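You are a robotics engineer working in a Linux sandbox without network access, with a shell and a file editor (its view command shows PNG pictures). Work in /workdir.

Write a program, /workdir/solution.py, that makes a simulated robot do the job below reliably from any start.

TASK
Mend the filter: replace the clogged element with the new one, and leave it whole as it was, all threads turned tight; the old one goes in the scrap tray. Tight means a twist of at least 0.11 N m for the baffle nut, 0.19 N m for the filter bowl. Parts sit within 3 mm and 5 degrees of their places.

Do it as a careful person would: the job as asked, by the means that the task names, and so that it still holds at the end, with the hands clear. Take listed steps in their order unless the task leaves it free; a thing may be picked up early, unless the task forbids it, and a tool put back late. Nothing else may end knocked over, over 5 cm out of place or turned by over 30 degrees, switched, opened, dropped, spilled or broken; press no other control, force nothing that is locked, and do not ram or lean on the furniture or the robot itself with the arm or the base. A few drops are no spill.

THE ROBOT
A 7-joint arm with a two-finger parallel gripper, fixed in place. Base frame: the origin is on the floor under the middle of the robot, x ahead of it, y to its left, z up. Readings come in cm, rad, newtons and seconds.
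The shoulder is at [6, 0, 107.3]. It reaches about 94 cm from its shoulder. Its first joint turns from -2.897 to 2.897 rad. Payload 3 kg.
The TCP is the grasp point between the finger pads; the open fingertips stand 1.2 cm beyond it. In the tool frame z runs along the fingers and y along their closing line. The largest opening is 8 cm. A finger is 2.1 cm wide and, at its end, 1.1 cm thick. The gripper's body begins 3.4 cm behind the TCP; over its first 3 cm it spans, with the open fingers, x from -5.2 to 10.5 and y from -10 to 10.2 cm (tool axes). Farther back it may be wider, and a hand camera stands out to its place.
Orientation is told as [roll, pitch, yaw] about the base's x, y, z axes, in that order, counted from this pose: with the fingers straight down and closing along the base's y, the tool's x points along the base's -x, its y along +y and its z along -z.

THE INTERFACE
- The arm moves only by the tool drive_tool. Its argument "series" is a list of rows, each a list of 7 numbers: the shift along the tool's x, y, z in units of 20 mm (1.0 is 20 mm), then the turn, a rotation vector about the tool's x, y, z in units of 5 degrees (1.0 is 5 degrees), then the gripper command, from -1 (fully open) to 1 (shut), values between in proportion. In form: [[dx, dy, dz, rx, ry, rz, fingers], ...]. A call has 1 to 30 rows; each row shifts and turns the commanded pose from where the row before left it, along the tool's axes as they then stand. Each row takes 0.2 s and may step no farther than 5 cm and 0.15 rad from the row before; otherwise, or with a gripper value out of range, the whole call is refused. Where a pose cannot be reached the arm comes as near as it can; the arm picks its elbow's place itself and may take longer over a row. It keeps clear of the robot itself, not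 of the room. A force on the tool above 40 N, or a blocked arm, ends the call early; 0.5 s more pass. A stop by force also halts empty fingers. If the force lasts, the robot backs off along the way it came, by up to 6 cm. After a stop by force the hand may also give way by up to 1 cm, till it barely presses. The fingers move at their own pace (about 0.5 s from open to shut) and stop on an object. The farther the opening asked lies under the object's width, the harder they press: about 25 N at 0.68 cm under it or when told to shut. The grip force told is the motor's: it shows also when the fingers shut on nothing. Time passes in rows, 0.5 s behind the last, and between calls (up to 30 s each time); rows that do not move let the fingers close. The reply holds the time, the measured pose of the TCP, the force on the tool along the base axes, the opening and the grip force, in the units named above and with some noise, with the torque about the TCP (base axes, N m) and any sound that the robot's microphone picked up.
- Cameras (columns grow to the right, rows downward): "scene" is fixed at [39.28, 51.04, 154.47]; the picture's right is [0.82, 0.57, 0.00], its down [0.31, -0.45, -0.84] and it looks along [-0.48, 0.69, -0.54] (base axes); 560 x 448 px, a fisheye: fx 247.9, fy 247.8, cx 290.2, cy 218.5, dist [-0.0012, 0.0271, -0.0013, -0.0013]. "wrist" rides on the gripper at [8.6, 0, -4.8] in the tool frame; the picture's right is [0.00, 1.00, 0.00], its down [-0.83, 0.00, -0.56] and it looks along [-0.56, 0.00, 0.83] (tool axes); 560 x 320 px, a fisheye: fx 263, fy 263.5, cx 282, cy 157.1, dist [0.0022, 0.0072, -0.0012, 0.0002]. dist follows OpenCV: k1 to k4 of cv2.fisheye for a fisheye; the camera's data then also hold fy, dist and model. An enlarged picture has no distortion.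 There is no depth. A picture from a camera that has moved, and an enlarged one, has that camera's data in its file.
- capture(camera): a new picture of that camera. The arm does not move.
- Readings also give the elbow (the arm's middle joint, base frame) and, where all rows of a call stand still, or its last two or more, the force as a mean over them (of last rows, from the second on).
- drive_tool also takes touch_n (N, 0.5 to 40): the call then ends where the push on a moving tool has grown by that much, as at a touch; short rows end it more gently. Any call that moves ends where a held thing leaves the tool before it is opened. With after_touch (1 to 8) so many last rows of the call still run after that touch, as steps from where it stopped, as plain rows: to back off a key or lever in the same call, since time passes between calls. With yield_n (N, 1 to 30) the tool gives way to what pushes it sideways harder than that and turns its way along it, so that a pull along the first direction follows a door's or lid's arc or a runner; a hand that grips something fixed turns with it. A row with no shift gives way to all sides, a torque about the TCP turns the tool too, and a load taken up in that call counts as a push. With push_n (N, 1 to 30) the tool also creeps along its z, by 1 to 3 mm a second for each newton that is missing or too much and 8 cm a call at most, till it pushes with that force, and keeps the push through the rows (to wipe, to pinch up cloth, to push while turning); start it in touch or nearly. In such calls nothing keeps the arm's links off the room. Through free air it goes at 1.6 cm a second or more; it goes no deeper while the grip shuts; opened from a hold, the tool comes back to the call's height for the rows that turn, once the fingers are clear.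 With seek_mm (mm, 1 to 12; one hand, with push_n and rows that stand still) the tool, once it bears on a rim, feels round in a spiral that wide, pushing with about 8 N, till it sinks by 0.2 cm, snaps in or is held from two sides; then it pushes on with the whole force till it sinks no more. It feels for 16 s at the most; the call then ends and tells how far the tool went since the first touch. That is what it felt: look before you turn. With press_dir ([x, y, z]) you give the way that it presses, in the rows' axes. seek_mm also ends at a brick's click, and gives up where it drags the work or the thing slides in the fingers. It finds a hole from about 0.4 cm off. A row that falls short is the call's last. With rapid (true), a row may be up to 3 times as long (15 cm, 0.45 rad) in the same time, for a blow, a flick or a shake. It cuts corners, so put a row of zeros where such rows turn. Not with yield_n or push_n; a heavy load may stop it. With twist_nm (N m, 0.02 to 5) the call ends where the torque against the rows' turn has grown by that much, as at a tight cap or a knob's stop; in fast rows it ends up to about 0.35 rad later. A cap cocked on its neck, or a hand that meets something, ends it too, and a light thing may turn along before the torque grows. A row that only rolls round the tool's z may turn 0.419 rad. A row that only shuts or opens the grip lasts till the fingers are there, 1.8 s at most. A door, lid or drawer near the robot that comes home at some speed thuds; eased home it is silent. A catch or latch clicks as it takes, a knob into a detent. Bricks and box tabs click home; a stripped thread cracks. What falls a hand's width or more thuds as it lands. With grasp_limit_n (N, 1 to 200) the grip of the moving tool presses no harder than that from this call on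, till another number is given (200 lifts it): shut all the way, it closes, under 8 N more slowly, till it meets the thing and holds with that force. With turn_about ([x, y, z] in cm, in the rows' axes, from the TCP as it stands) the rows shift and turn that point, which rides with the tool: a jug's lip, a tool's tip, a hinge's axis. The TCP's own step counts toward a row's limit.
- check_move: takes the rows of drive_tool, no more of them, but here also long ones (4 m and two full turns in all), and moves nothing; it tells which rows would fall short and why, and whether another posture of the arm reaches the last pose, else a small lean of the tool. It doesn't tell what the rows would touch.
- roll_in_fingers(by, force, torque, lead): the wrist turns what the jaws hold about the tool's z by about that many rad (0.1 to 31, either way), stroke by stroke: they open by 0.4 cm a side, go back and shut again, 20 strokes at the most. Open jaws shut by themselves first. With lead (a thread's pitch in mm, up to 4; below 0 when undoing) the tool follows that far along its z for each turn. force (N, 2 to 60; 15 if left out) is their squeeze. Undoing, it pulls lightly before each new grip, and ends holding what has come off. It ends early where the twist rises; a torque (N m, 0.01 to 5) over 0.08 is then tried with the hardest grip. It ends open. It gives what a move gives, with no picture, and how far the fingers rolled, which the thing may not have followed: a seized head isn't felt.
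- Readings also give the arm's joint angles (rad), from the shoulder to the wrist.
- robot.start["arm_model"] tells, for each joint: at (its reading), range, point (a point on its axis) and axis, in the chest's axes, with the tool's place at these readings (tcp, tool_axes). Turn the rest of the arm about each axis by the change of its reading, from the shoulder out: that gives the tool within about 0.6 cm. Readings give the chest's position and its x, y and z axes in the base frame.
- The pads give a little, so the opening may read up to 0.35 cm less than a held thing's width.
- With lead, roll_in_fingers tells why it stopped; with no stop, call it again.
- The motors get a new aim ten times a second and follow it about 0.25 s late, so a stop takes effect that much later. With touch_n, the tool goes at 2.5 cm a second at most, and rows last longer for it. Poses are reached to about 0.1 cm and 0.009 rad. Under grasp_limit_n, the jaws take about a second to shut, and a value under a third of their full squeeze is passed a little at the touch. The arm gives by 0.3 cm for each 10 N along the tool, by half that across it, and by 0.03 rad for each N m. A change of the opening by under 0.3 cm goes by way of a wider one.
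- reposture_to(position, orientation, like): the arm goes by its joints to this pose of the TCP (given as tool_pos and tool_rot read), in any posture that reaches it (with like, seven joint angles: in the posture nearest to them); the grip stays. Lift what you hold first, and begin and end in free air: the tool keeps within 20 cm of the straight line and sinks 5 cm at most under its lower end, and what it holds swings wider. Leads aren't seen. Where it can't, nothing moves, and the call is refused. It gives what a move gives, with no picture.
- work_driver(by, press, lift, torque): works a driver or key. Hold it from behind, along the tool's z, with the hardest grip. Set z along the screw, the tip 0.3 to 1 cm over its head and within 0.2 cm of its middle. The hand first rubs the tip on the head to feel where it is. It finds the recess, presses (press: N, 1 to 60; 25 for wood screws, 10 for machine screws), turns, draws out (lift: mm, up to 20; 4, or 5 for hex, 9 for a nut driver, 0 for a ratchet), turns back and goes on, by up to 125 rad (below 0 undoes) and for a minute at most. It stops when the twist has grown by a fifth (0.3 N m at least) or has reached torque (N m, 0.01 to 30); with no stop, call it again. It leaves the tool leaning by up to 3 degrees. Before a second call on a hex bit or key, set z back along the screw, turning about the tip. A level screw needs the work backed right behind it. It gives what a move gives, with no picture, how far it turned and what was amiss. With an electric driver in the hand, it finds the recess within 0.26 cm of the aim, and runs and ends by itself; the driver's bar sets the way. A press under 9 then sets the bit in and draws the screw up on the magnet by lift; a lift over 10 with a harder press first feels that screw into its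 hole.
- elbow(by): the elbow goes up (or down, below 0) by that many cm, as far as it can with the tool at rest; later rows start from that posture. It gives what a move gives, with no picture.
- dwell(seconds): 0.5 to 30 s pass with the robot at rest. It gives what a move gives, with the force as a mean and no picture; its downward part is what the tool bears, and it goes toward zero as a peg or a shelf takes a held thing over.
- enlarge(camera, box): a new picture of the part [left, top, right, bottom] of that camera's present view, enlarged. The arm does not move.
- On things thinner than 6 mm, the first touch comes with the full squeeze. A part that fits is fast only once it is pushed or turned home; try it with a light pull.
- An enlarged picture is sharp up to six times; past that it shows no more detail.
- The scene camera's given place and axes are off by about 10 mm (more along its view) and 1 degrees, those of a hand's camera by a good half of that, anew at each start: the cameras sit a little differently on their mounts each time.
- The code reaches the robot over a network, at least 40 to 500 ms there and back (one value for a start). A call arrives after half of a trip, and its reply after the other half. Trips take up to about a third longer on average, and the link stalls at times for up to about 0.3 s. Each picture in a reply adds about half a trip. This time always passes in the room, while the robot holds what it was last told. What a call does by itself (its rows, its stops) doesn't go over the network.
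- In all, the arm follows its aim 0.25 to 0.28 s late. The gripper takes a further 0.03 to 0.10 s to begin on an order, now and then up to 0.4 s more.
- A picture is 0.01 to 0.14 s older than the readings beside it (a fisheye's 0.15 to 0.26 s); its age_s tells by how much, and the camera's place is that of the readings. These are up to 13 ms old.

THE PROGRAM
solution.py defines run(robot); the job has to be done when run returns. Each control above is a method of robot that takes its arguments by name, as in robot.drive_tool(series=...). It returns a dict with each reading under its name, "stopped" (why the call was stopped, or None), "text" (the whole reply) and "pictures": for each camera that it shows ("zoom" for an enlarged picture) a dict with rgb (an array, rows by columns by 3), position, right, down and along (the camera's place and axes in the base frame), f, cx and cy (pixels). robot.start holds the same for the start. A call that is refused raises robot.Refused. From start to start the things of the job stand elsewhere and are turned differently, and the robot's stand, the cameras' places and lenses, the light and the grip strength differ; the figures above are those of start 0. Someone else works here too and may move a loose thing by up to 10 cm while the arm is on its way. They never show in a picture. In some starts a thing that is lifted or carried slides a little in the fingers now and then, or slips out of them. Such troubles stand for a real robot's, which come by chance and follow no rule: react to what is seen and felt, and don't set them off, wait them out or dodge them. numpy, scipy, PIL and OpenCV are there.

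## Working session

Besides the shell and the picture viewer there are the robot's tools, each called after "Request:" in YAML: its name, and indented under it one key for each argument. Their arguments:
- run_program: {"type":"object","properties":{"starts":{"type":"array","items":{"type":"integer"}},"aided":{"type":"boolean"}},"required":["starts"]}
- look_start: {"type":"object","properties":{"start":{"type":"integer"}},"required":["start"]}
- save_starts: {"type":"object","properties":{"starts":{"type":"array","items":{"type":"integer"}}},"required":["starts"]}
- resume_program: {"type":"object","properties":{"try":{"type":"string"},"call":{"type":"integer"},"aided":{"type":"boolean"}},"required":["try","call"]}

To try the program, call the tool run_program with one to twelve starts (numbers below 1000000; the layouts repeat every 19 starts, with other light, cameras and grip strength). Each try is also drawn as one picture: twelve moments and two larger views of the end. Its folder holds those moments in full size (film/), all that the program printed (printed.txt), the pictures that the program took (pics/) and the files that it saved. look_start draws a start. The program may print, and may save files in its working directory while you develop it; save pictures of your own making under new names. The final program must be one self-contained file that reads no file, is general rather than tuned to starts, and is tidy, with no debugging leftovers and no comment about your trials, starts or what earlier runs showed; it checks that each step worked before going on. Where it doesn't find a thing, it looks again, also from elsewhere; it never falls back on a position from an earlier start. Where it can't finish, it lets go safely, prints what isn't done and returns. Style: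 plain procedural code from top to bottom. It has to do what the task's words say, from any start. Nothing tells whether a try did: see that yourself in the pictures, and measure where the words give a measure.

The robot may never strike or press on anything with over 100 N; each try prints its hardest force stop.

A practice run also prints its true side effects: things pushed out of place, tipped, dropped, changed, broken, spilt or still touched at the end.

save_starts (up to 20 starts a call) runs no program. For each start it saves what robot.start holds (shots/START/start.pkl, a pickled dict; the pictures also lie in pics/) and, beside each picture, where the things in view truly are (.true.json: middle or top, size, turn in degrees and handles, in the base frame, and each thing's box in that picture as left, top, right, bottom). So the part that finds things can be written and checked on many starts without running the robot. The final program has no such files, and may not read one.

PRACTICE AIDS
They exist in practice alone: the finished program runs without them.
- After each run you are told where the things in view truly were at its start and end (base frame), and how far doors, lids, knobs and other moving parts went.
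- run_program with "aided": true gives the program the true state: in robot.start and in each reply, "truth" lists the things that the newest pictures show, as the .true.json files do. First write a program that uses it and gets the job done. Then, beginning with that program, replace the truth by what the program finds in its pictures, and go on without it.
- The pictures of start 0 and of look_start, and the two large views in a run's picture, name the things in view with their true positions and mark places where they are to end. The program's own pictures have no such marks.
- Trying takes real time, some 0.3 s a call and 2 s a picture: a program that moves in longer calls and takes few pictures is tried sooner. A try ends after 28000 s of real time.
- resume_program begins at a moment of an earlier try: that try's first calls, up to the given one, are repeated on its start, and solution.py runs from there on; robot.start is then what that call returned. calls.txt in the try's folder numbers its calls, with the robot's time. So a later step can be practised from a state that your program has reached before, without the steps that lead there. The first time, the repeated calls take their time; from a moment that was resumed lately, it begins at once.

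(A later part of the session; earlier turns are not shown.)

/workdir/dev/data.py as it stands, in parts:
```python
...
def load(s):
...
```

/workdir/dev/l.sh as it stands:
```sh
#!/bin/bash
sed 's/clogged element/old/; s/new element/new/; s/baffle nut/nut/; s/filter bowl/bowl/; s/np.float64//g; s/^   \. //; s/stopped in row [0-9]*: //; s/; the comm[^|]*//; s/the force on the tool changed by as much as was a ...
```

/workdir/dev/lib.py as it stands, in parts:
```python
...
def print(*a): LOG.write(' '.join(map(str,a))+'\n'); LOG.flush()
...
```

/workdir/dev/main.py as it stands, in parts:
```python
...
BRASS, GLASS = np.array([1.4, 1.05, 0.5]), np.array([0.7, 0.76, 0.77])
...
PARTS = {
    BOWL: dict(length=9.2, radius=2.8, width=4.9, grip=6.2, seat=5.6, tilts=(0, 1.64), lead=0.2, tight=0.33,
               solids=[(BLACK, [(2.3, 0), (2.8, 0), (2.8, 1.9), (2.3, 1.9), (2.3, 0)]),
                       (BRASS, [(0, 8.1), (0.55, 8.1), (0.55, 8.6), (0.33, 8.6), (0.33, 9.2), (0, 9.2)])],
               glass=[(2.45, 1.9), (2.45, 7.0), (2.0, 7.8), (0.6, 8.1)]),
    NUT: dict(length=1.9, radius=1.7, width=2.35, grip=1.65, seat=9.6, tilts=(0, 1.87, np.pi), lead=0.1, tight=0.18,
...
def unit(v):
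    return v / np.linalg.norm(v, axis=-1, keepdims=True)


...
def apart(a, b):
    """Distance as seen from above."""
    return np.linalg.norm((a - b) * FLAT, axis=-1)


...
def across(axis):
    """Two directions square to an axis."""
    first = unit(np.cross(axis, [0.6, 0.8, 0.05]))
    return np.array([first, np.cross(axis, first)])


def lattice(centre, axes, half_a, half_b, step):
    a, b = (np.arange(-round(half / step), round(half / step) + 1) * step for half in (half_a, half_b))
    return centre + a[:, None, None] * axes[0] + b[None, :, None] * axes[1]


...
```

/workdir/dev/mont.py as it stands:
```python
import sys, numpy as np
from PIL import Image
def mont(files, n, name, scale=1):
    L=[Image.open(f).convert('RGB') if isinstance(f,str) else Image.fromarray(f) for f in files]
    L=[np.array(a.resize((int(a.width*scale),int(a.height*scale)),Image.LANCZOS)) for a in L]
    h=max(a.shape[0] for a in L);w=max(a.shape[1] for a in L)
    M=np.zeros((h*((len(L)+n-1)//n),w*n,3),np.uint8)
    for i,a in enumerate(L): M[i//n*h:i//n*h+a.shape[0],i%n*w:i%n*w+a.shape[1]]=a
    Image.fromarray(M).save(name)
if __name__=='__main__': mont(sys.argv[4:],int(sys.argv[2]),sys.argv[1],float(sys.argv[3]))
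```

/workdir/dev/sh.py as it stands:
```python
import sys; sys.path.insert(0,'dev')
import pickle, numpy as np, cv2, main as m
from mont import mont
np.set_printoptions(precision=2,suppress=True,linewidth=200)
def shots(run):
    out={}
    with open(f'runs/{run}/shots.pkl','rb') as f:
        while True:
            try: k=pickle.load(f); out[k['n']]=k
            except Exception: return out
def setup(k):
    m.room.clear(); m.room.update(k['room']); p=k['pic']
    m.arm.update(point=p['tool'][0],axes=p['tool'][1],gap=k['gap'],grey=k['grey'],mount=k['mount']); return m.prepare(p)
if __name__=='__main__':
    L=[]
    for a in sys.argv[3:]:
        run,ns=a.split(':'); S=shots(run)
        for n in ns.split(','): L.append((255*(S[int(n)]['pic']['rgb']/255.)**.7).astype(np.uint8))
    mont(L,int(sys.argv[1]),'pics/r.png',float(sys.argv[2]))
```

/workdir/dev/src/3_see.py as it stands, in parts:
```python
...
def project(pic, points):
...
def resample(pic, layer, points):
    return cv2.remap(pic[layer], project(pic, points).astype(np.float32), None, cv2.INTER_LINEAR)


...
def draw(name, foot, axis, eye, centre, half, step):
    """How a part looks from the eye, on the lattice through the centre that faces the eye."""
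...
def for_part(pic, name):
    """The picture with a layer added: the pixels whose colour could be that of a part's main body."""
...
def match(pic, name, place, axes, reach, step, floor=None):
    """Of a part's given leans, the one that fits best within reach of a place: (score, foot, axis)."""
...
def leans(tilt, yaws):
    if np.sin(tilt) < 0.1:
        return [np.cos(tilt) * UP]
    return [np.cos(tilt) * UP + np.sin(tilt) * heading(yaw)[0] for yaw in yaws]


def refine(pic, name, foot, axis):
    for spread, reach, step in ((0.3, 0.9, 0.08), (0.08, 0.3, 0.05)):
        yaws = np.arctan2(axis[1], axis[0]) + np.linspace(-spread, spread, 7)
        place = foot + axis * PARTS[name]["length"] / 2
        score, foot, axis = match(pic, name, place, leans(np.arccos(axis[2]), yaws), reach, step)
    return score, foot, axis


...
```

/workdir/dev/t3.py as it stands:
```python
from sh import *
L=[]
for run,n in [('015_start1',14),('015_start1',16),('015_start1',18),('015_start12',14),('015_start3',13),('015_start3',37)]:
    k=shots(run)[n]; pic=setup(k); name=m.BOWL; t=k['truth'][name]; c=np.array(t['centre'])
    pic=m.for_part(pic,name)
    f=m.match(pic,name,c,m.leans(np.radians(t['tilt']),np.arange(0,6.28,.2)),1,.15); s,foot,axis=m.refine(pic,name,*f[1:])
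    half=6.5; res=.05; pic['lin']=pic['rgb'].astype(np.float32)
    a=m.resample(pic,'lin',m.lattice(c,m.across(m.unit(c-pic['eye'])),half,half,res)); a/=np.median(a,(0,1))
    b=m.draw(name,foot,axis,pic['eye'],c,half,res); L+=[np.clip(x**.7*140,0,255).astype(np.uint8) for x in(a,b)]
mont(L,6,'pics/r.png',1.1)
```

```bash
cd /workdir && for s in 2 13 3; do echo "=== $s"; awk '/lower_onto_filter (baffle|filter)/{c=16} c>0{print; c--}' runs/015_start$s/log.txt | bash dev/l.sh | cut -c1-200 | sed 's/<lower_onto_filter//; s/<screw_on//' | grep -v 'travel\|settle' ; done
```

```text
=== 2
>> 414.30 lower_onto_filter nut 0.60
424.50 move p [55.84 55.85 85.77] r [ 0. 0. -2.84] F [ 0.3 2. -2.4] Mz -0.01 g 2.36 27.30 STOP touch| off [ 0.07 -0.03 0.67] tilt 0 yaw -163.00
441.70 screw_on p [55.85 55.86 85.74] r [ 0.02 -0. -2.89] F [-10.5 -13.4 10.1] Mz -0.06 g 2.36 28.20 | off [ 0.06 -0.04 0.64] tilt 0 yaw -165.00
445.10 spin p [55.9 55.85 85.66] r [-0.02 -0.01 -0.6 ] F [ -8.4 -10.1 3.9] Mz 0.00 g 2.36 27.80 | off [0.03 0.05 0.56] tilt 0 yaw -34.00
446.10 move<is_fast p [55.89 55.85 85.66] r [-0.02 -0.01 -0.6 ] F [-0.2 0.1 1.7] Mz -0.03 g 2.36 27.60 STOP touch| off [0.02 0.06 0.56] tilt 0 yaw -34.00
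446.90 move<is_fast p [55.9 55.85 85.66] r [-0.02 -0.01 -0.6 ] F [-3.1 -2.2 1.1] Mz 0.01 g 2.36 28.40 | off [0.03 0.05 0.56] tilt 0 yaw -34.00
448.70 set_fingers<regrip p [55.89 55.85 85.66] r [-0.02 -0.01 -0.6 ] F [0.5 0.1 0. ] Mz 0.00 g 3.97 0.00 
451.50 spin<regrip p [55.96 56.34 85.73] r [ 0.02 -0. -2.86] F [ 0.5 0.3 -0.5] Mz -0.04 g 3.97 0.00 
>> 589.30 lower_onto_filter bowl 0.60
602.40 move p [55.75 55.82 88.4 ] r [ 0. 0. -2.84] F [0.3 0.4 0.4] Mz 0.01 g 4.82 28.00 | off [-0.05 0. 1.6 ] tilt 0 yaw 162.00
605.50 move p [55.84 55.87 86.44] r [-0. 0. -2.85] F [ 0.5 0.8 -0.3] Mz -0.07 g 4.82 27.90 STOP touch| off [ 0.07 -0.01 1.64] tilt 0 yaw 162.00
622.70 screw_on p [55.85 55.87 86.43] r [ 0. -0.01 -2.84] F [-1.6 0.6 6.3] Mz -0.02 g 4.82 28.00 | off [ 0.07 -0.02 1.63] tilt 0 yaw 163.00
626.10 spin p [55.87 55.85 86.32] r [ 0. 0. -0.55] F [2.6 2. 3. ] Mz -0.06 g 4.82 28.00 | off [-0. 0.06 1.62] tilt 0 yaw -66.00
627.40 move<is_fast p [55.87 55.86 86.32] r [ 0. 0. -0.55] F [-2.7 -2.2 1.6] Mz -0.01 g 4.82 28.10 STOP touch| off [-0.01 0.05 1.62] tilt 0 yaw -66.00
628.20 move<is_fast p [55.87 55.85 86.32] r [ 0. 0. -0.55] F [-1. -1.3 -0.1] Mz 0.00 g 4.82 27.90 | off [-0. 0.06 1.62] tilt 0 yaw -66.00
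629.60 set_fingers<regrip p [55.87 55.87 86.32] r [-0.01 0. -0.55] F [0.3 0.4 0. ] Mz -0.01 g 6.51 0.00 
632.20 spin<regrip p [55.83 55.74 86.08] r [ 0.01 -0.01 -2.83] F [-0.5 0.1 0.1] Mz -0.01 g 6.51 0.10 
=== 13
>> 482.70 lower_onto_filter nut 0.60
492.10 move p [41.86 48.85 85.78] r [ 0. -0. -2.74] F [ 0.4 0.1 -0.1] Mz -0.04 g 2.29 26.30 STOP touch| off [-0.17 -0.02 0.68] tilt 0 yaw 128.00
496.20 screw_on p [41.86 48.85 85.78] r [ 0. -0. -2.74] F [-0.4 -1.2 0.3] Mz 0.01 g 2.29 26.00 STOP it sank and bears again, or is held from two sides| off [-0.17 -0.02 0.68] tilt 0 yaw 128.00
499.70 spin p [41.59 48.84 85.73] r [-0. 0. -0.46] F [-6.7 -3.8 4. ] Mz -0.02 g 2.29 26.30 | off [-0.12 0.01 0.63] tilt 0 yaw -101.00
500.80 move<is_fast p [41.59 48.84 85.73] r [ 0. 0. -0.46] F [ 0.3 -0.8 -0.2] Mz -0.01 g 2.29 26.10 STOP touch| off [-0.12 0.01 0.63] tilt 0 yaw -101.00
501.70 move<is_fast p [41.59 48.84 85.73] r [ 0. 0. -0.46] F [-0.9 -0.2 0.1] Mz -0.03 g 2.29 25.80 | off [-0.12 0.01 0.63] tilt 0 yaw -101.00
503.20 set_fingers<regrip p [41.59 48.84 85.73] r [ 0. 0. -0.46] F [-0.6 -0.2 0.7] Mz 0.00 g 3.90 0.10 
506.10 spin<regrip p [41.86 48.87 85.67] r [ 0. -0.01 -2.74] F [0.3 0.1 0.5] Mz 0.00 g 3.90 0.00 
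509.30 set_fingers<take_hold<regrip p [41.77 48.8 85.68] r [ 0. -0. -2.75] F [ 0.3 0.2 -0.3] Mz 0.02 g 2.36 26.30 
513.20 spin p [41.65 48.81 85.63] r [-0. 0. -0.47] F [-3.5 0.3 -0.6] Mz -0.03 g 2.36 25.60 | off [-0.05 0.01 0.63] tilt 0 yaw 29.00
514.60 set_fingers<regrip p [41.77 48.83 85.72] r [ 0. 0. -0.47] F [-0.9 0.5 -0.3] Mz -0.01 g 3.98 0.00 
>> 649.40 lower_onto_filter bowl 0.60
662.20 move p [41.87 48.93 88.39] r [ 0. -0. -2.75] F [ 0.1 -0.2 -1.1] Mz 0.01 g 4.89 26.10 | off [-0.17 -0.04 1.69] tilt 0 yaw 161.00
665.40 move p [41.88 48.83 86.57] r [-0. 0. -2.74] F [0.5 0.1 0. ] Mz -0.01 g 4.89 25.90 STOP touch| off [-0.18 -0.04 1.77] tilt 0 yaw 161.00
670.10 screw_on p [41.88 48.83 86.58] r [-0. 0.01 -2.75] F [ 0.3 0.2 -0.1] Mz 0.02 g 4.89 26.00 STOP it sank and bears again, or is held from two sides| off [-0.19 -0.04 1.78] tilt 0 yaw 161.00
673.50 spin p [41.57 48.85 86.46] r [-0. 0. -0.46] F [-7.2 -1. 4.2] Mz -0.06 g 4.89 26.20 | off [-0.14 0.02 1.76] tilt 0 yaw -68.00
674.80 move<is_fast p [41.57 48.85 86.46] r [-0. -0. -0.46] F [-0.3 0.3 -1. ] Mz -0.04 g 4.89 25.70 STOP touch| off [-0.14 0.02 1.76] tilt 0 yaw -68.00
675.60 move<is_fast p [41.57 48.85 86.46] r [-0. -0. -0.46] F [-0.4 0.4 -0.8] Mz 0.00 g 4.89 26.20 | off [-0.14 0.02 1.76] tilt 0 yaw -68.00
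677.10 set_fingers<regrip p [41.57 48.86 86.45] r [ 0. 0. -0.46] F [-0.3 0.2 -0.5] Mz -0.01 g 6.48 0.00 
679.70 spin<regrip p [41.87 48.91 86.44] r [ 0. 0.01 -2.73] F [-0.6 0.2 -0.4] Mz 0.00 g 6.48 0.00 
683.00 set_fingers<take_hold<regrip p [41.79 48.81 86.17] r [-0. 0. -2.74] F [ 0.8 1. -0.2] Mz 0.00 g 4.87 26.00 
=== 3
>> 695.80 lower_onto_filter nut 0.60
708.00 move p [45.31 52.34 85.74] r [ 0. -0.01 -2.76] F [-0.1 -0.4 0.6] Mz 0.02 g 2.34 37.30 STOP touch| off [-0.02 0.03 0.64] tilt 0 yaw 166.00
725.00 screw_on p [45.3 52.34 85.73] r [-0. 0. -2.75] F [ 0.6 -0.7 0.3] Mz 0.02 g 2.32 37.10 STOP it sank and bears again, or is held from two sides| off [-0.02 0.04 0.63] tilt 0 yaw 165.00
728.60 spin p [45.23 52.34 85.66] r [ 0. 0. -0.48] F [-3. -4.1 4.4] Mz -0.04 g 2.32 36.90 | off [-0.08 -0. 0.56] tilt 0 yaw -65.00
729.50 move<is_fast p [45.23 52.34 85.66] r [ 0. 0. -0.48] F [-0.3 0.7 -2.5] Mz -0.04 g 2.32 36.80 | off [-0.08 -0. 0.56] tilt 0 yaw -65.00
731.00 move<is_fast p [45.23 52.34 85.66] r [ 0. 0. -0.47] F [-0.9 -0.2 -1.3] Mz 0.03 g 2.32 37.40 STOP touch| off [-0.08 -0. 0.56] tilt 0 yaw -65.00
732.00 move<is_fast p [45.23 52.34 85.66] r [ 0. 0. -0.47] F [-0.1 0.5 0.1] Mz 0.03 g 2.32 37.10 | off [-0.08 -0. 0.56] tilt 0 yaw -65.00
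733.80 set_fingers<regrip p [45.23 52.34 85.66] r [ 0. 0. -0.47] F [-0.4 0.6 0.2] Mz 0.00 g 3.92 0.10 
736.70 spin<regrip p [45.35 52.41 85.66] r [ 0. 0. -2.75] F [0.3 0.9 0.1] Mz -0.03 g 3.92 0.00 
739.20 set_fingers<take_hold<regrip p [45.22 52.33 85.66] r [ 0. 0. -2.76] F [-0.9 2.2 0.4] Mz 0.01 g 2.35 36.70 
>> 878.60 lower_onto_filter bowl 0.60
893.20 move p [45.17 52.39 88.41] r [-0. 0. -2.75] F [ 0.1 0.3 -0.3] Mz 0.02 g 4.78 35.40 | off [-0.06 -0.03 2.11] tilt 0 yaw 34.00
896.40 move p [45.28 52.35 86.93] r [ 0.01 0. -2.75] F [ 0.4 0.9 -0.5] Mz -0.04 g 4.78 35.90 STOP touch| off [-0. 0.04 2.13] tilt 0 yaw 34.00
913.70 screw_on p [45.27 52.34 86.92] r [-0. 0.02 -2.75] F [6.8 2.4 5.4] Mz 0.06 g 4.78 35.50 | off [-0.02 0.05 2.12] tilt 0 yaw 34.00
917.20 spin p [45.21 52.33 86.82] r [-0. -0.01 -0.46] F [8.3 4. 2.9] Mz -0.02 g 4.78 35.30 | off [-0.07 0.02 2.12] tilt 0 yaw 165.00
918.40 move<is_fast p [45.21 52.34 86.81] r [ 0. -0.01 -0.47] F [1.7 1.4 1. ] Mz -0.01 g 4.78 35.90 STOP touch| off [-0.08 0. 2.11] tilt 0 yaw 165.00
919.30 move<is_fast p [45.21 52.33 86.81] r [ 0. -0.01 -0.47] F [ 2.6 3.6 -0.1] Mz -0.01 g 4.78 35.80 | off [-0.07 0.01 2.11] tilt 0 yaw 165.00
920.90 set_fingers<regrip p [45.11 52.3 86.8 ] r [ 0.01 -0.01 -0.47] F [-0.7 -0.6 0.8] Mz 0.00 g 6.51 0.00 
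923.70 spin<regrip p [44.94 52.26 86.59] r [-0.01 0.01 -2.74] F [0.1 0.2 0.2] Mz 0.00 g 6.51 0.10 
```

```bash
cd /workdir && python3 dev/t3.py
```

```text
(no output)
```

View /workdir/pics/r.png

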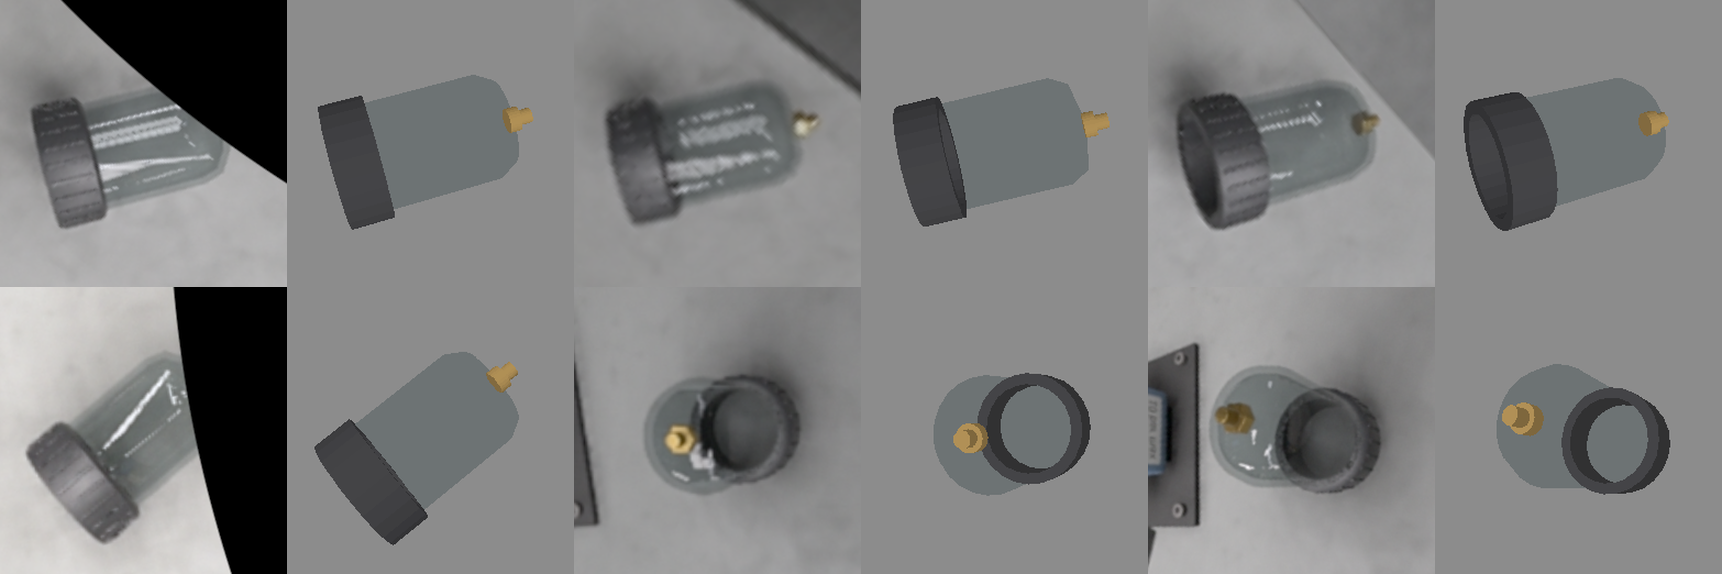

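```bash
cd /workdir && cat > dev/t4.py <<'EOF'
from sh import *
import glob, os, sys, time
# collect bowl pictures (loose bowl, fresh truth)
data=[]
for d in sorted(glob.glob('runs/01[45]_start*')):
    run=os.path.basename(d)
    if not os.path.exists(d+'/shots.pkl'): continue
    for n,k in shots(run).items():
        if k['by'] not in('open_view','still_there') or not k.get('fresh') or m.BOWL not in k['fresh'] or m.BOWL in k['room']['fitted']: continue
        if run=='015_start1' and n>22: continue
        t=k['truth'][m.BOWL]; c=np.array(t['centre']); pic=setup(k)
        px=m.project(pic,c)
        if not(20<px[0]<540 and 20<px[1]<300) or m.apart(c,pic['eye'])>35 or pic['valid'][int(px[1]),int(px[0])]==0: continue
        data.append((run,n,k))
print(len(data),[(r,n,k['truth'][m.BOWL]['tilt']) for r,n,k in data])
pickle.dump(data,open('dev/bowl.pkl','wb'))
EOF
python3 dev/t4.py
```

```text
247 [('014_start1', 13, 0), ('014_start1', 140, 0), ('014_start11', 17, 0), ('014_start11', 18, 0), ('014_start11', 20, 0), ('014_start11', 21, 0), ('014_start11', 23, 0), ('014_start11', 24, 0), ('014_start11', 26, 0), ('014_start11', 27, 0), ('014_start11', 29, 0), ('014_start11', 30, 0), ('014_start11', 32, 0), ('014_start11', 33, 0), ('014_start11', 35, 0), ('014_start11', 36, 0), ('014_start11', 38, 0), ('014_start11', 39, 0), ('014_start11', 41, 0), ('014_start11', 42, 0), ('014_start11', 44, 0), ('014_start11', 45, 0), ('014_start11', 47, 0), ('014_start11', 48, 0), ('014_start11', 50, 0), ('014_start11', 51, 0), ('014_start11', 53, 0), ('014_start11', 54, 0), ('014_start11', 56, 0), ('014_start11', 57, 0), ('014_start11', 59, 0), ('014_start11', 60, 0), ('014_start11', 62, 0), ('014_start11', 63, 0), ('014_start11', 65, 0), ('014_start11', 66, 0), ('014_start11', 68, 0),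 ('014_start11', 69, 0), ('014_start11', 71, 0), ('014_start11', 72, 0), ('014_start11', 74, 0), ('014_start11', 75, 0), ('014_start11', 77, 0), ('014_start11', 78, 0), ('014_start11', 80, 0), ('014_start11', 81, 0), ('014_start11', 83, 0), ('014_start11', 84, 0), ('014_start11', 86, 0), ('014_start11', 87, 0), ('014_start11', 89, 0), ('014_start11', 90, 0), ('014_start11', 92, 0), ('014_start11', 93, 0), ('014_start11', 95, 0), ('014_start11', 96, 0), ('014_start11', 98, 0), ('014_start11', 99, 0), ('014_start11', 101, 0), ('014_start11', 102, 0), ('014_start11', 104, 0), ('014_start11', 105, 0), ('014_start11', 107, 0), ('014_start11', 108, 0), ('014_start11', 110, 0), ('014_start11', 111, 0), ('014_start11', 113, 0), ('014_start11', 114, 0), ('014_start11', 116, 0), ('014_start11', 117, 0), ('014_start11', 119, 0), ('014_start11', 120, 0), ('014_start11', 122, 0), ('014_start11', 123, 0), ('014_start11', 125, 0), ('014_start11', 126, 0), ('014_start11', 128, 0), ('014_start11', 129, 0), ('014_start11', 131, 0), ('014_start11', 132, 0), ('014_start11', 134, 0), ('014_start11', 135, 0), ('014_start2', 16, 0), ('014_start2', 17, 0), ('014_start2', 19, 0), ('014_start2', 20, 0), ('014_start2', 22, 0), ('014_start2', 23, 0), ('014_start2', 25, 0), ('014_start2', 26, 0), ('014_start2', 28, 0), ('014_start2', 29, 0), ('014_start2', 31, 0), ('014_start2', 32, 0), ('014_start2', 34, 0), ('014_start2', 35, 0), ('014_start2', 37, 0), ('014_start2', 38, 0), ('014_start2', 40, 0), ('014_start2', 41, 0), ('014_start2', 43, 0), ('014_start2', 44, 0), ('014_start2', 46, 0), ('014_start2', 47, 0), ('014_start2', 49, 0), ('014_start2', 50, 0), ('014_start2', 52, 0), ('014_start2', 53, 0), ('014_start2', 55, 0), ('014_start2', 56, 0), ('014_start2', 58, 0), ('014_start2', 59, 0), ('014_start2',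 61, 0), ('014_start2', 62, 0), ('014_start2', 64, 0), ('014_start2', 65, 0), ('014_start2', 67, 0), ('014_start2', 68, 0), ('014_start2', 70, 0), ('014_start2', 71, 0), ('014_start2', 73, 0), ('014_start2', 74, 0), ('014_start2', 76, 0), ('014_start2', 77, 0), ('014_start2', 79, 0), ('014_start2', 80, 0), ('014_start2', 82, 0), ('014_start2', 83, 0), ('014_start2', 85, 0), ('014_start2', 86, 0), ('014_start2', 88, 0), ('014_start2', 89, 0), ('014_start2', 91, 0), ('014_start2', 92, 0), ('014_start2', 94, 0), ('014_start2', 95, 0), ('014_start2', 97, 0), ('014_start2', 98, 0), ('014_start2', 100, 0), ('014_start2', 101, 0), ('014_start2', 103, 0), ('014_start2', 104, 0), ('014_start2', 106, 0), ('014_start2', 107, 0), ('014_start2', 109, 0), ('014_start2', 110, 0), ('014_start2', 112, 0), ('014_start2', 113, 0), ('014_start2', 115, 0), ('014_start2', 116, 0), ('014_start2', 118, 0), ('014_start2', 119, 0), ('014_start2', 121, 0), ('014_start2', 122, 0), ('014_start2', 124, 0), ('014_start2', 125, 0), ('014_start2', 127, 0), ('014_start2', 128, 0), ('014_start2', 130, 0), ('014_start2', 131, 0), ('015_start1', 14, 94), ('015_start1', 15, 94), ('015_start1', 16, 94), ('015_start1', 17, 94), ('015_start1', 18, 94), ('015_start1', 20, 94), ('015_start1', 22, 94), ('015_start12', 14, 94), ('015_start12', 26, 94), ('015_start12', 27, 94), ('015_start12', 28, 94), ('015_start12', 29, 94), ('015_start13', 23, 0), ('015_start13', 25, 0), ('015_start13', 26, 0), ('015_start16', 18, 0), ('015_start16', 19, 0), ('015_start16', 20, 0), ('015_start16', 21, 0), ('015_start16', 22, 0), ('015_start16', 23, 0), ('015_start16', 24, 0), ('015_start16', 25, 0), ('015_start16', 26, 0), ('015_start16', 27, 0), ('015_start16', 28, 0), ('015_start16', 29, 0), ('015_start16', 30, 0), ('015_start16',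 31, 0), ('015_start16', 32, 0), ('015_start16', 33, 0), ('015_start16', 34, 0), ('015_start16', 35, 0), ('015_start16', 36, 0), ('015_start16', 37, 0), ('015_start16', 38, 0), ('015_start16', 39, 0), ('015_start16', 40, 0), ('015_start16', 41, 0), ('015_start16', 42, 0), ('015_start16', 43, 0), ('015_start16', 44, 0), ('015_start16', 45, 0), ('015_start16', 46, 0), ('015_start16', 47, 0), ('015_start16', 48, 0), ('015_start16', 49, 0), ('015_start16', 50, 0), ('015_start16', 51, 0), ('015_start16', 52, 0), ('015_start16', 53, 0), ('015_start16', 54, 0), ('015_start16', 55, 0), ('015_start16', 56, 0), ('015_start16', 57, 0), ('015_start16', 58, 0), ('015_start16', 59, 0), ('015_start16', 60, 0), ('015_start16', 61, 0), ('015_start16', 62, 0), ('015_start16', 63, 0), ('015_start16', 64, 0), ('015_start16', 65, 0), ('015_start2', 16, 0), ('015_start2', 17, 0), ('015_start2', 22, 0), ('015_start2', 23, 0), ('015_start3', 13, 0), ('015_start3', 14, 0), ('015_start3', 27, 0), ('015_start3', 32, 0), ('015_start3', 33, 0), ('015_start3', 36, 0), ('015_start3', 37, 0), ('015_start5', 13, 0), ('015_start5', 14, 0), ('015_start5', 16, 0), ('015_start5', 18, 0), ('015_start5', 19, 0), ('015_start5', 20, 0), ('015_start5', 21, 0), ('015_start5', 22, 0), ('015_start5', 25, 0), ('015_start5', 26, 0), ('015_start5', 27, 0), ('015_start5', 28, 0), ('015_start5', 29, 0)]
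```

```bash
cd /workdir && cat > dev/t5.py <<'EOF'
from sh import *
import collections
data=pickle.load(open('dev/bowl.pkl','rb')); cnt=collections.Counter(); keep=[]
for r,n,k in data:
    t=k['truth'][m.BOWL]; cnt[r]+=1
    if t['tilt']>45 or cnt[r]<=2 or (r,n) in(('015_start3',36),('015_start3',37),('015_start2',22),('015_start2',23),('015_start13',26)): keep.append((r,n,k))
pickle.dump(keep,open('dev/bowl.pkl','wb'))
# measure the outline: sharpest lying pictures, large
L=[]
for r,n,k in keep:
    if (r,n) in(('015_start1',18),('015_start1',20),('015_start12',27)):
        pic=m.for_part(setup(k),m.BOWL); t=k['truth'][m.BOWL]; c=np.array(t['centre'])
        f=m.match(pic,m.BOWL,c,m.leans(np.radians(t['tilt']),np.arange(0,6.28,.2)),1,.15); s,foot,axis=m.refine(pic,m.BOWL,*f[1:])
        foot=c-axis*4.6
        pic['lin']=pic['rgb'].astype(np.float32); res=.025
        a=m.resample(pic,'lin',m.lattice(c,m.across(m.unit(c-pic['eye'])),6.5,6.5,res)); a/=np.median(a,(0,1))
        b=m.draw(m.BOWL,foot,axis,pic['eye'],c,6.5,res); e=cv2.Canny((np.clip(b,0,1)*255).astype(np.uint8),40,80)>0
        a=np.clip(a**.7*150,0,255).astype(np.uint8); a[e]=(255,0,0); L.append(a); print(r,n,t)
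mont(L,3,'pics/r.png',1.0); print(len(keep))
EOF
python3 dev/t5.py
```

```text
015_start1 18 {'name': 'filter bowl', 'centre': [50.3, -1.6, 76.6], 'size': [5.6, 5.6, 9.2], 'yaw': 38.0, 'tilt': 94, 'foot_top_z': [73.5, 79.7]}
015_start1 20 {'name': 'filter bowl', 'centre': [50.3, -1.6, 76.6], 'size': [5.6, 5.6, 9.2], 'yaw': 38.0, 'tilt': 94, 'foot_top_z': [73.5, 79.7]}
015_start12 27 {'name': 'filter bowl', 'centre': [42.2, 35.5, 76.6], 'size': [5.6, 5.6, 9.2], 'yaw': -60.0, 'tilt': 94, 'foot_top_z': [73.0, 80.2]}
33
```

View /workdir/pics/r.png

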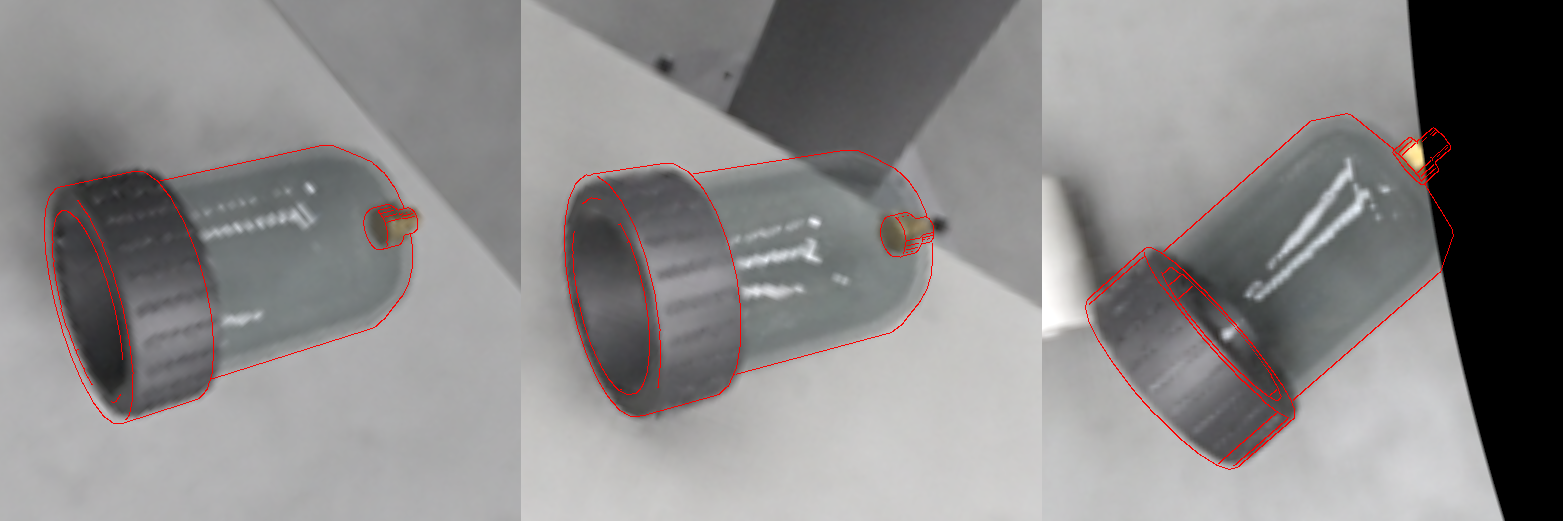

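```bash
cd /workdir && cat > dev/t6.py <<'EOF'
from sh import *
import copy, itertools
data=pickle.load(open('dev/bowl.pkl','rb'))
base=copy.deepcopy(m.PARTS[m.BOWL])
def ev(label,opening=0,R=2.8,Ri=2.3,col=.36,glass=None,H=1.9,prof=None):
    P=m.PARTS[m.BOWL]; P['solids'][0]=(np.array([col,col,col+.02]),[(Ri,0),(R,0),(R,H),(Ri,H),(Ri,0)])
    m.GLASS[:]=glass if glass is not None else [0.7,0.76,0.77]
    P['glass']=prof or base['glass']
    S=[];E=[]
    for r,n,k in data:
        pic=setup(k); t=k['truth'][m.BOWL]; c=np.array(t['centre'])
        if opening:
            sz=int(opening*pic['f']/np.linalg.norm(c-pic['eye']))|1
            pic['log']=cv2.morphologyEx(pic['log'],cv2.MORPH_OPEN,cv2.getStructuringElement(cv2.MORPH_ELLIPSE,(sz,sz)))
        pic=m.for_part(pic,m.BOWL)
        if (r,n) not in AX: AX[r,n]=m.match(pic,m.BOWL,c,m.leans(1.64 if t['tilt']>45 else 0,np.arange(0,6.28,.2)),1,.15)[2]
        ax=AX[r,n]; s,foot,axis=m.refine(pic,m.BOWL,c-ax*4.6,ax); S.append(s); E.append(m.apart(foot+axis*4.6,c))
    S=np.array(S);E=np.array(E); ly=np.array([k['truth'][m.BOWL]['tilt']>45 for r,n,k in data])
    print(label,'lying mean %.2f min %.2f err %.2f | up mean %.2f min %.2f err %.2f max %.2f'%(S[ly].mean(),S[ly].min(),E[ly].mean(),S[~ly].mean(),S[~ly].min(),E[~ly].mean(),E[~ly].max()),flush=True)
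AX={}
if __name__=='__main__':
    ev('base'); ev('open .5',opening=.5); ev('open .9',opening=.9); ev('R2.72',R=2.72); ev('col .5',col=.5); ev('col .6',col=.6); ev('glass .62',glass=[.6,.66,.66]); ev('Ri2.15',Ri=2.15); ev('H2',H=2.0)
    ev('prof',prof=[(2.42,1.9),(2.42,6.6),(2.25,7.3),(1.75,7.85),(0.6,8.1)])
EOF
time python3 dev/t6.py
```

```text
base lying mean 0.51 min 0.46 err 0.17 | up mean 0.62 min 0.51 err 0.15 max 0.37
open .5 lying mean 0.56 min 0.50 err 0.19 | up mean 0.69 min 0.52 err 0.13 max 0.34
open .9 lying mean 0.62 min 0.55 err 0.19 | up mean 0.70 min 0.49 err 0.12 max 0.31
R2.72 lying mean 0.53 min 0.47 err 0.17 | up mean 0.63 min 0.50 err 0.15 max 0.40
col .5 lying mean 0.53 min 0.46 err 0.18 | up mean 0.63 min 0.50 err 0.12 max 0.34
col .6 lying mean 0.54 min 0.45 err 0.17 | up mean 0.64 min 0.49 err 0.12 max 0.34
glass .62 lying mean 0.51 min 0.46 err 0.18 | up mean 0.62 min 0.51 err 0.14 max 0.37
Ri2.15 lying mean 0.52 min 0.46 err 0.17 | up mean 0.63 min 0.53 err 0.12 max 0.44
H2 lying mean 0.53 min 0.47 err 0.14 | up mean 0.62 min 0.50 err 0.13 max 0.37
prof lying mean 0.52 min 0.48 err 0.18 | up mean 0.63 min 0.52 err 0.14 max 0.34
real	1m47.661s
user	1m44.531s
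sys	0m3.316s
```

```bash
cd /workdir && cat > dev/t7.py <<'EOF'
from t6 import *
P=[(2.42,2.0),(2.42,6.6),(2.25,7.3),(1.75,7.85),(0.6,8.1)]
k=dict(R=2.74,Ri=2.2,col=.5,H=2.0,prof=P)
for o in(.7,.9,1.2,1.6): ev(f'all open {o}',opening=o,**k)
ev('glass.8',opening=.9,glass=[.76,.82,.82],**k); ev('glass.6',opening=.9,glass=[.62,.68,.68],**k)
EOF
time python3 dev/t7.py
```

```text
all open 0.7 lying mean 0.66 min 0.60 err 0.13 | up mean 0.75 min 0.52 err 0.10 max 0.31
all open 0.9 lying mean 0.68 min 0.61 err 0.13 | up mean 0.75 min 0.49 err 0.09 max 0.31
all open 1.2 lying mean 0.68 min 0.59 err 0.13 | up mean 0.75 min 0.47 err 0.11 max 0.44
all open 1.6 lying mean 0.69 min 0.57 err 0.14 | up mean 0.74 min 0.47 err 0.11 max 0.71
glass.8 lying mean 0.67 min 0.61 err 0.13 | up mean 0.75 min 0.48 err 0.10 max 0.44
glass.6 lying mean 0.68 min 0.61 err 0.13 | up mean 0.75 min 0.48 err 0.09 max 0.31
real	1m24.100s
user	1m22.309s
sys	0m1.749s
```

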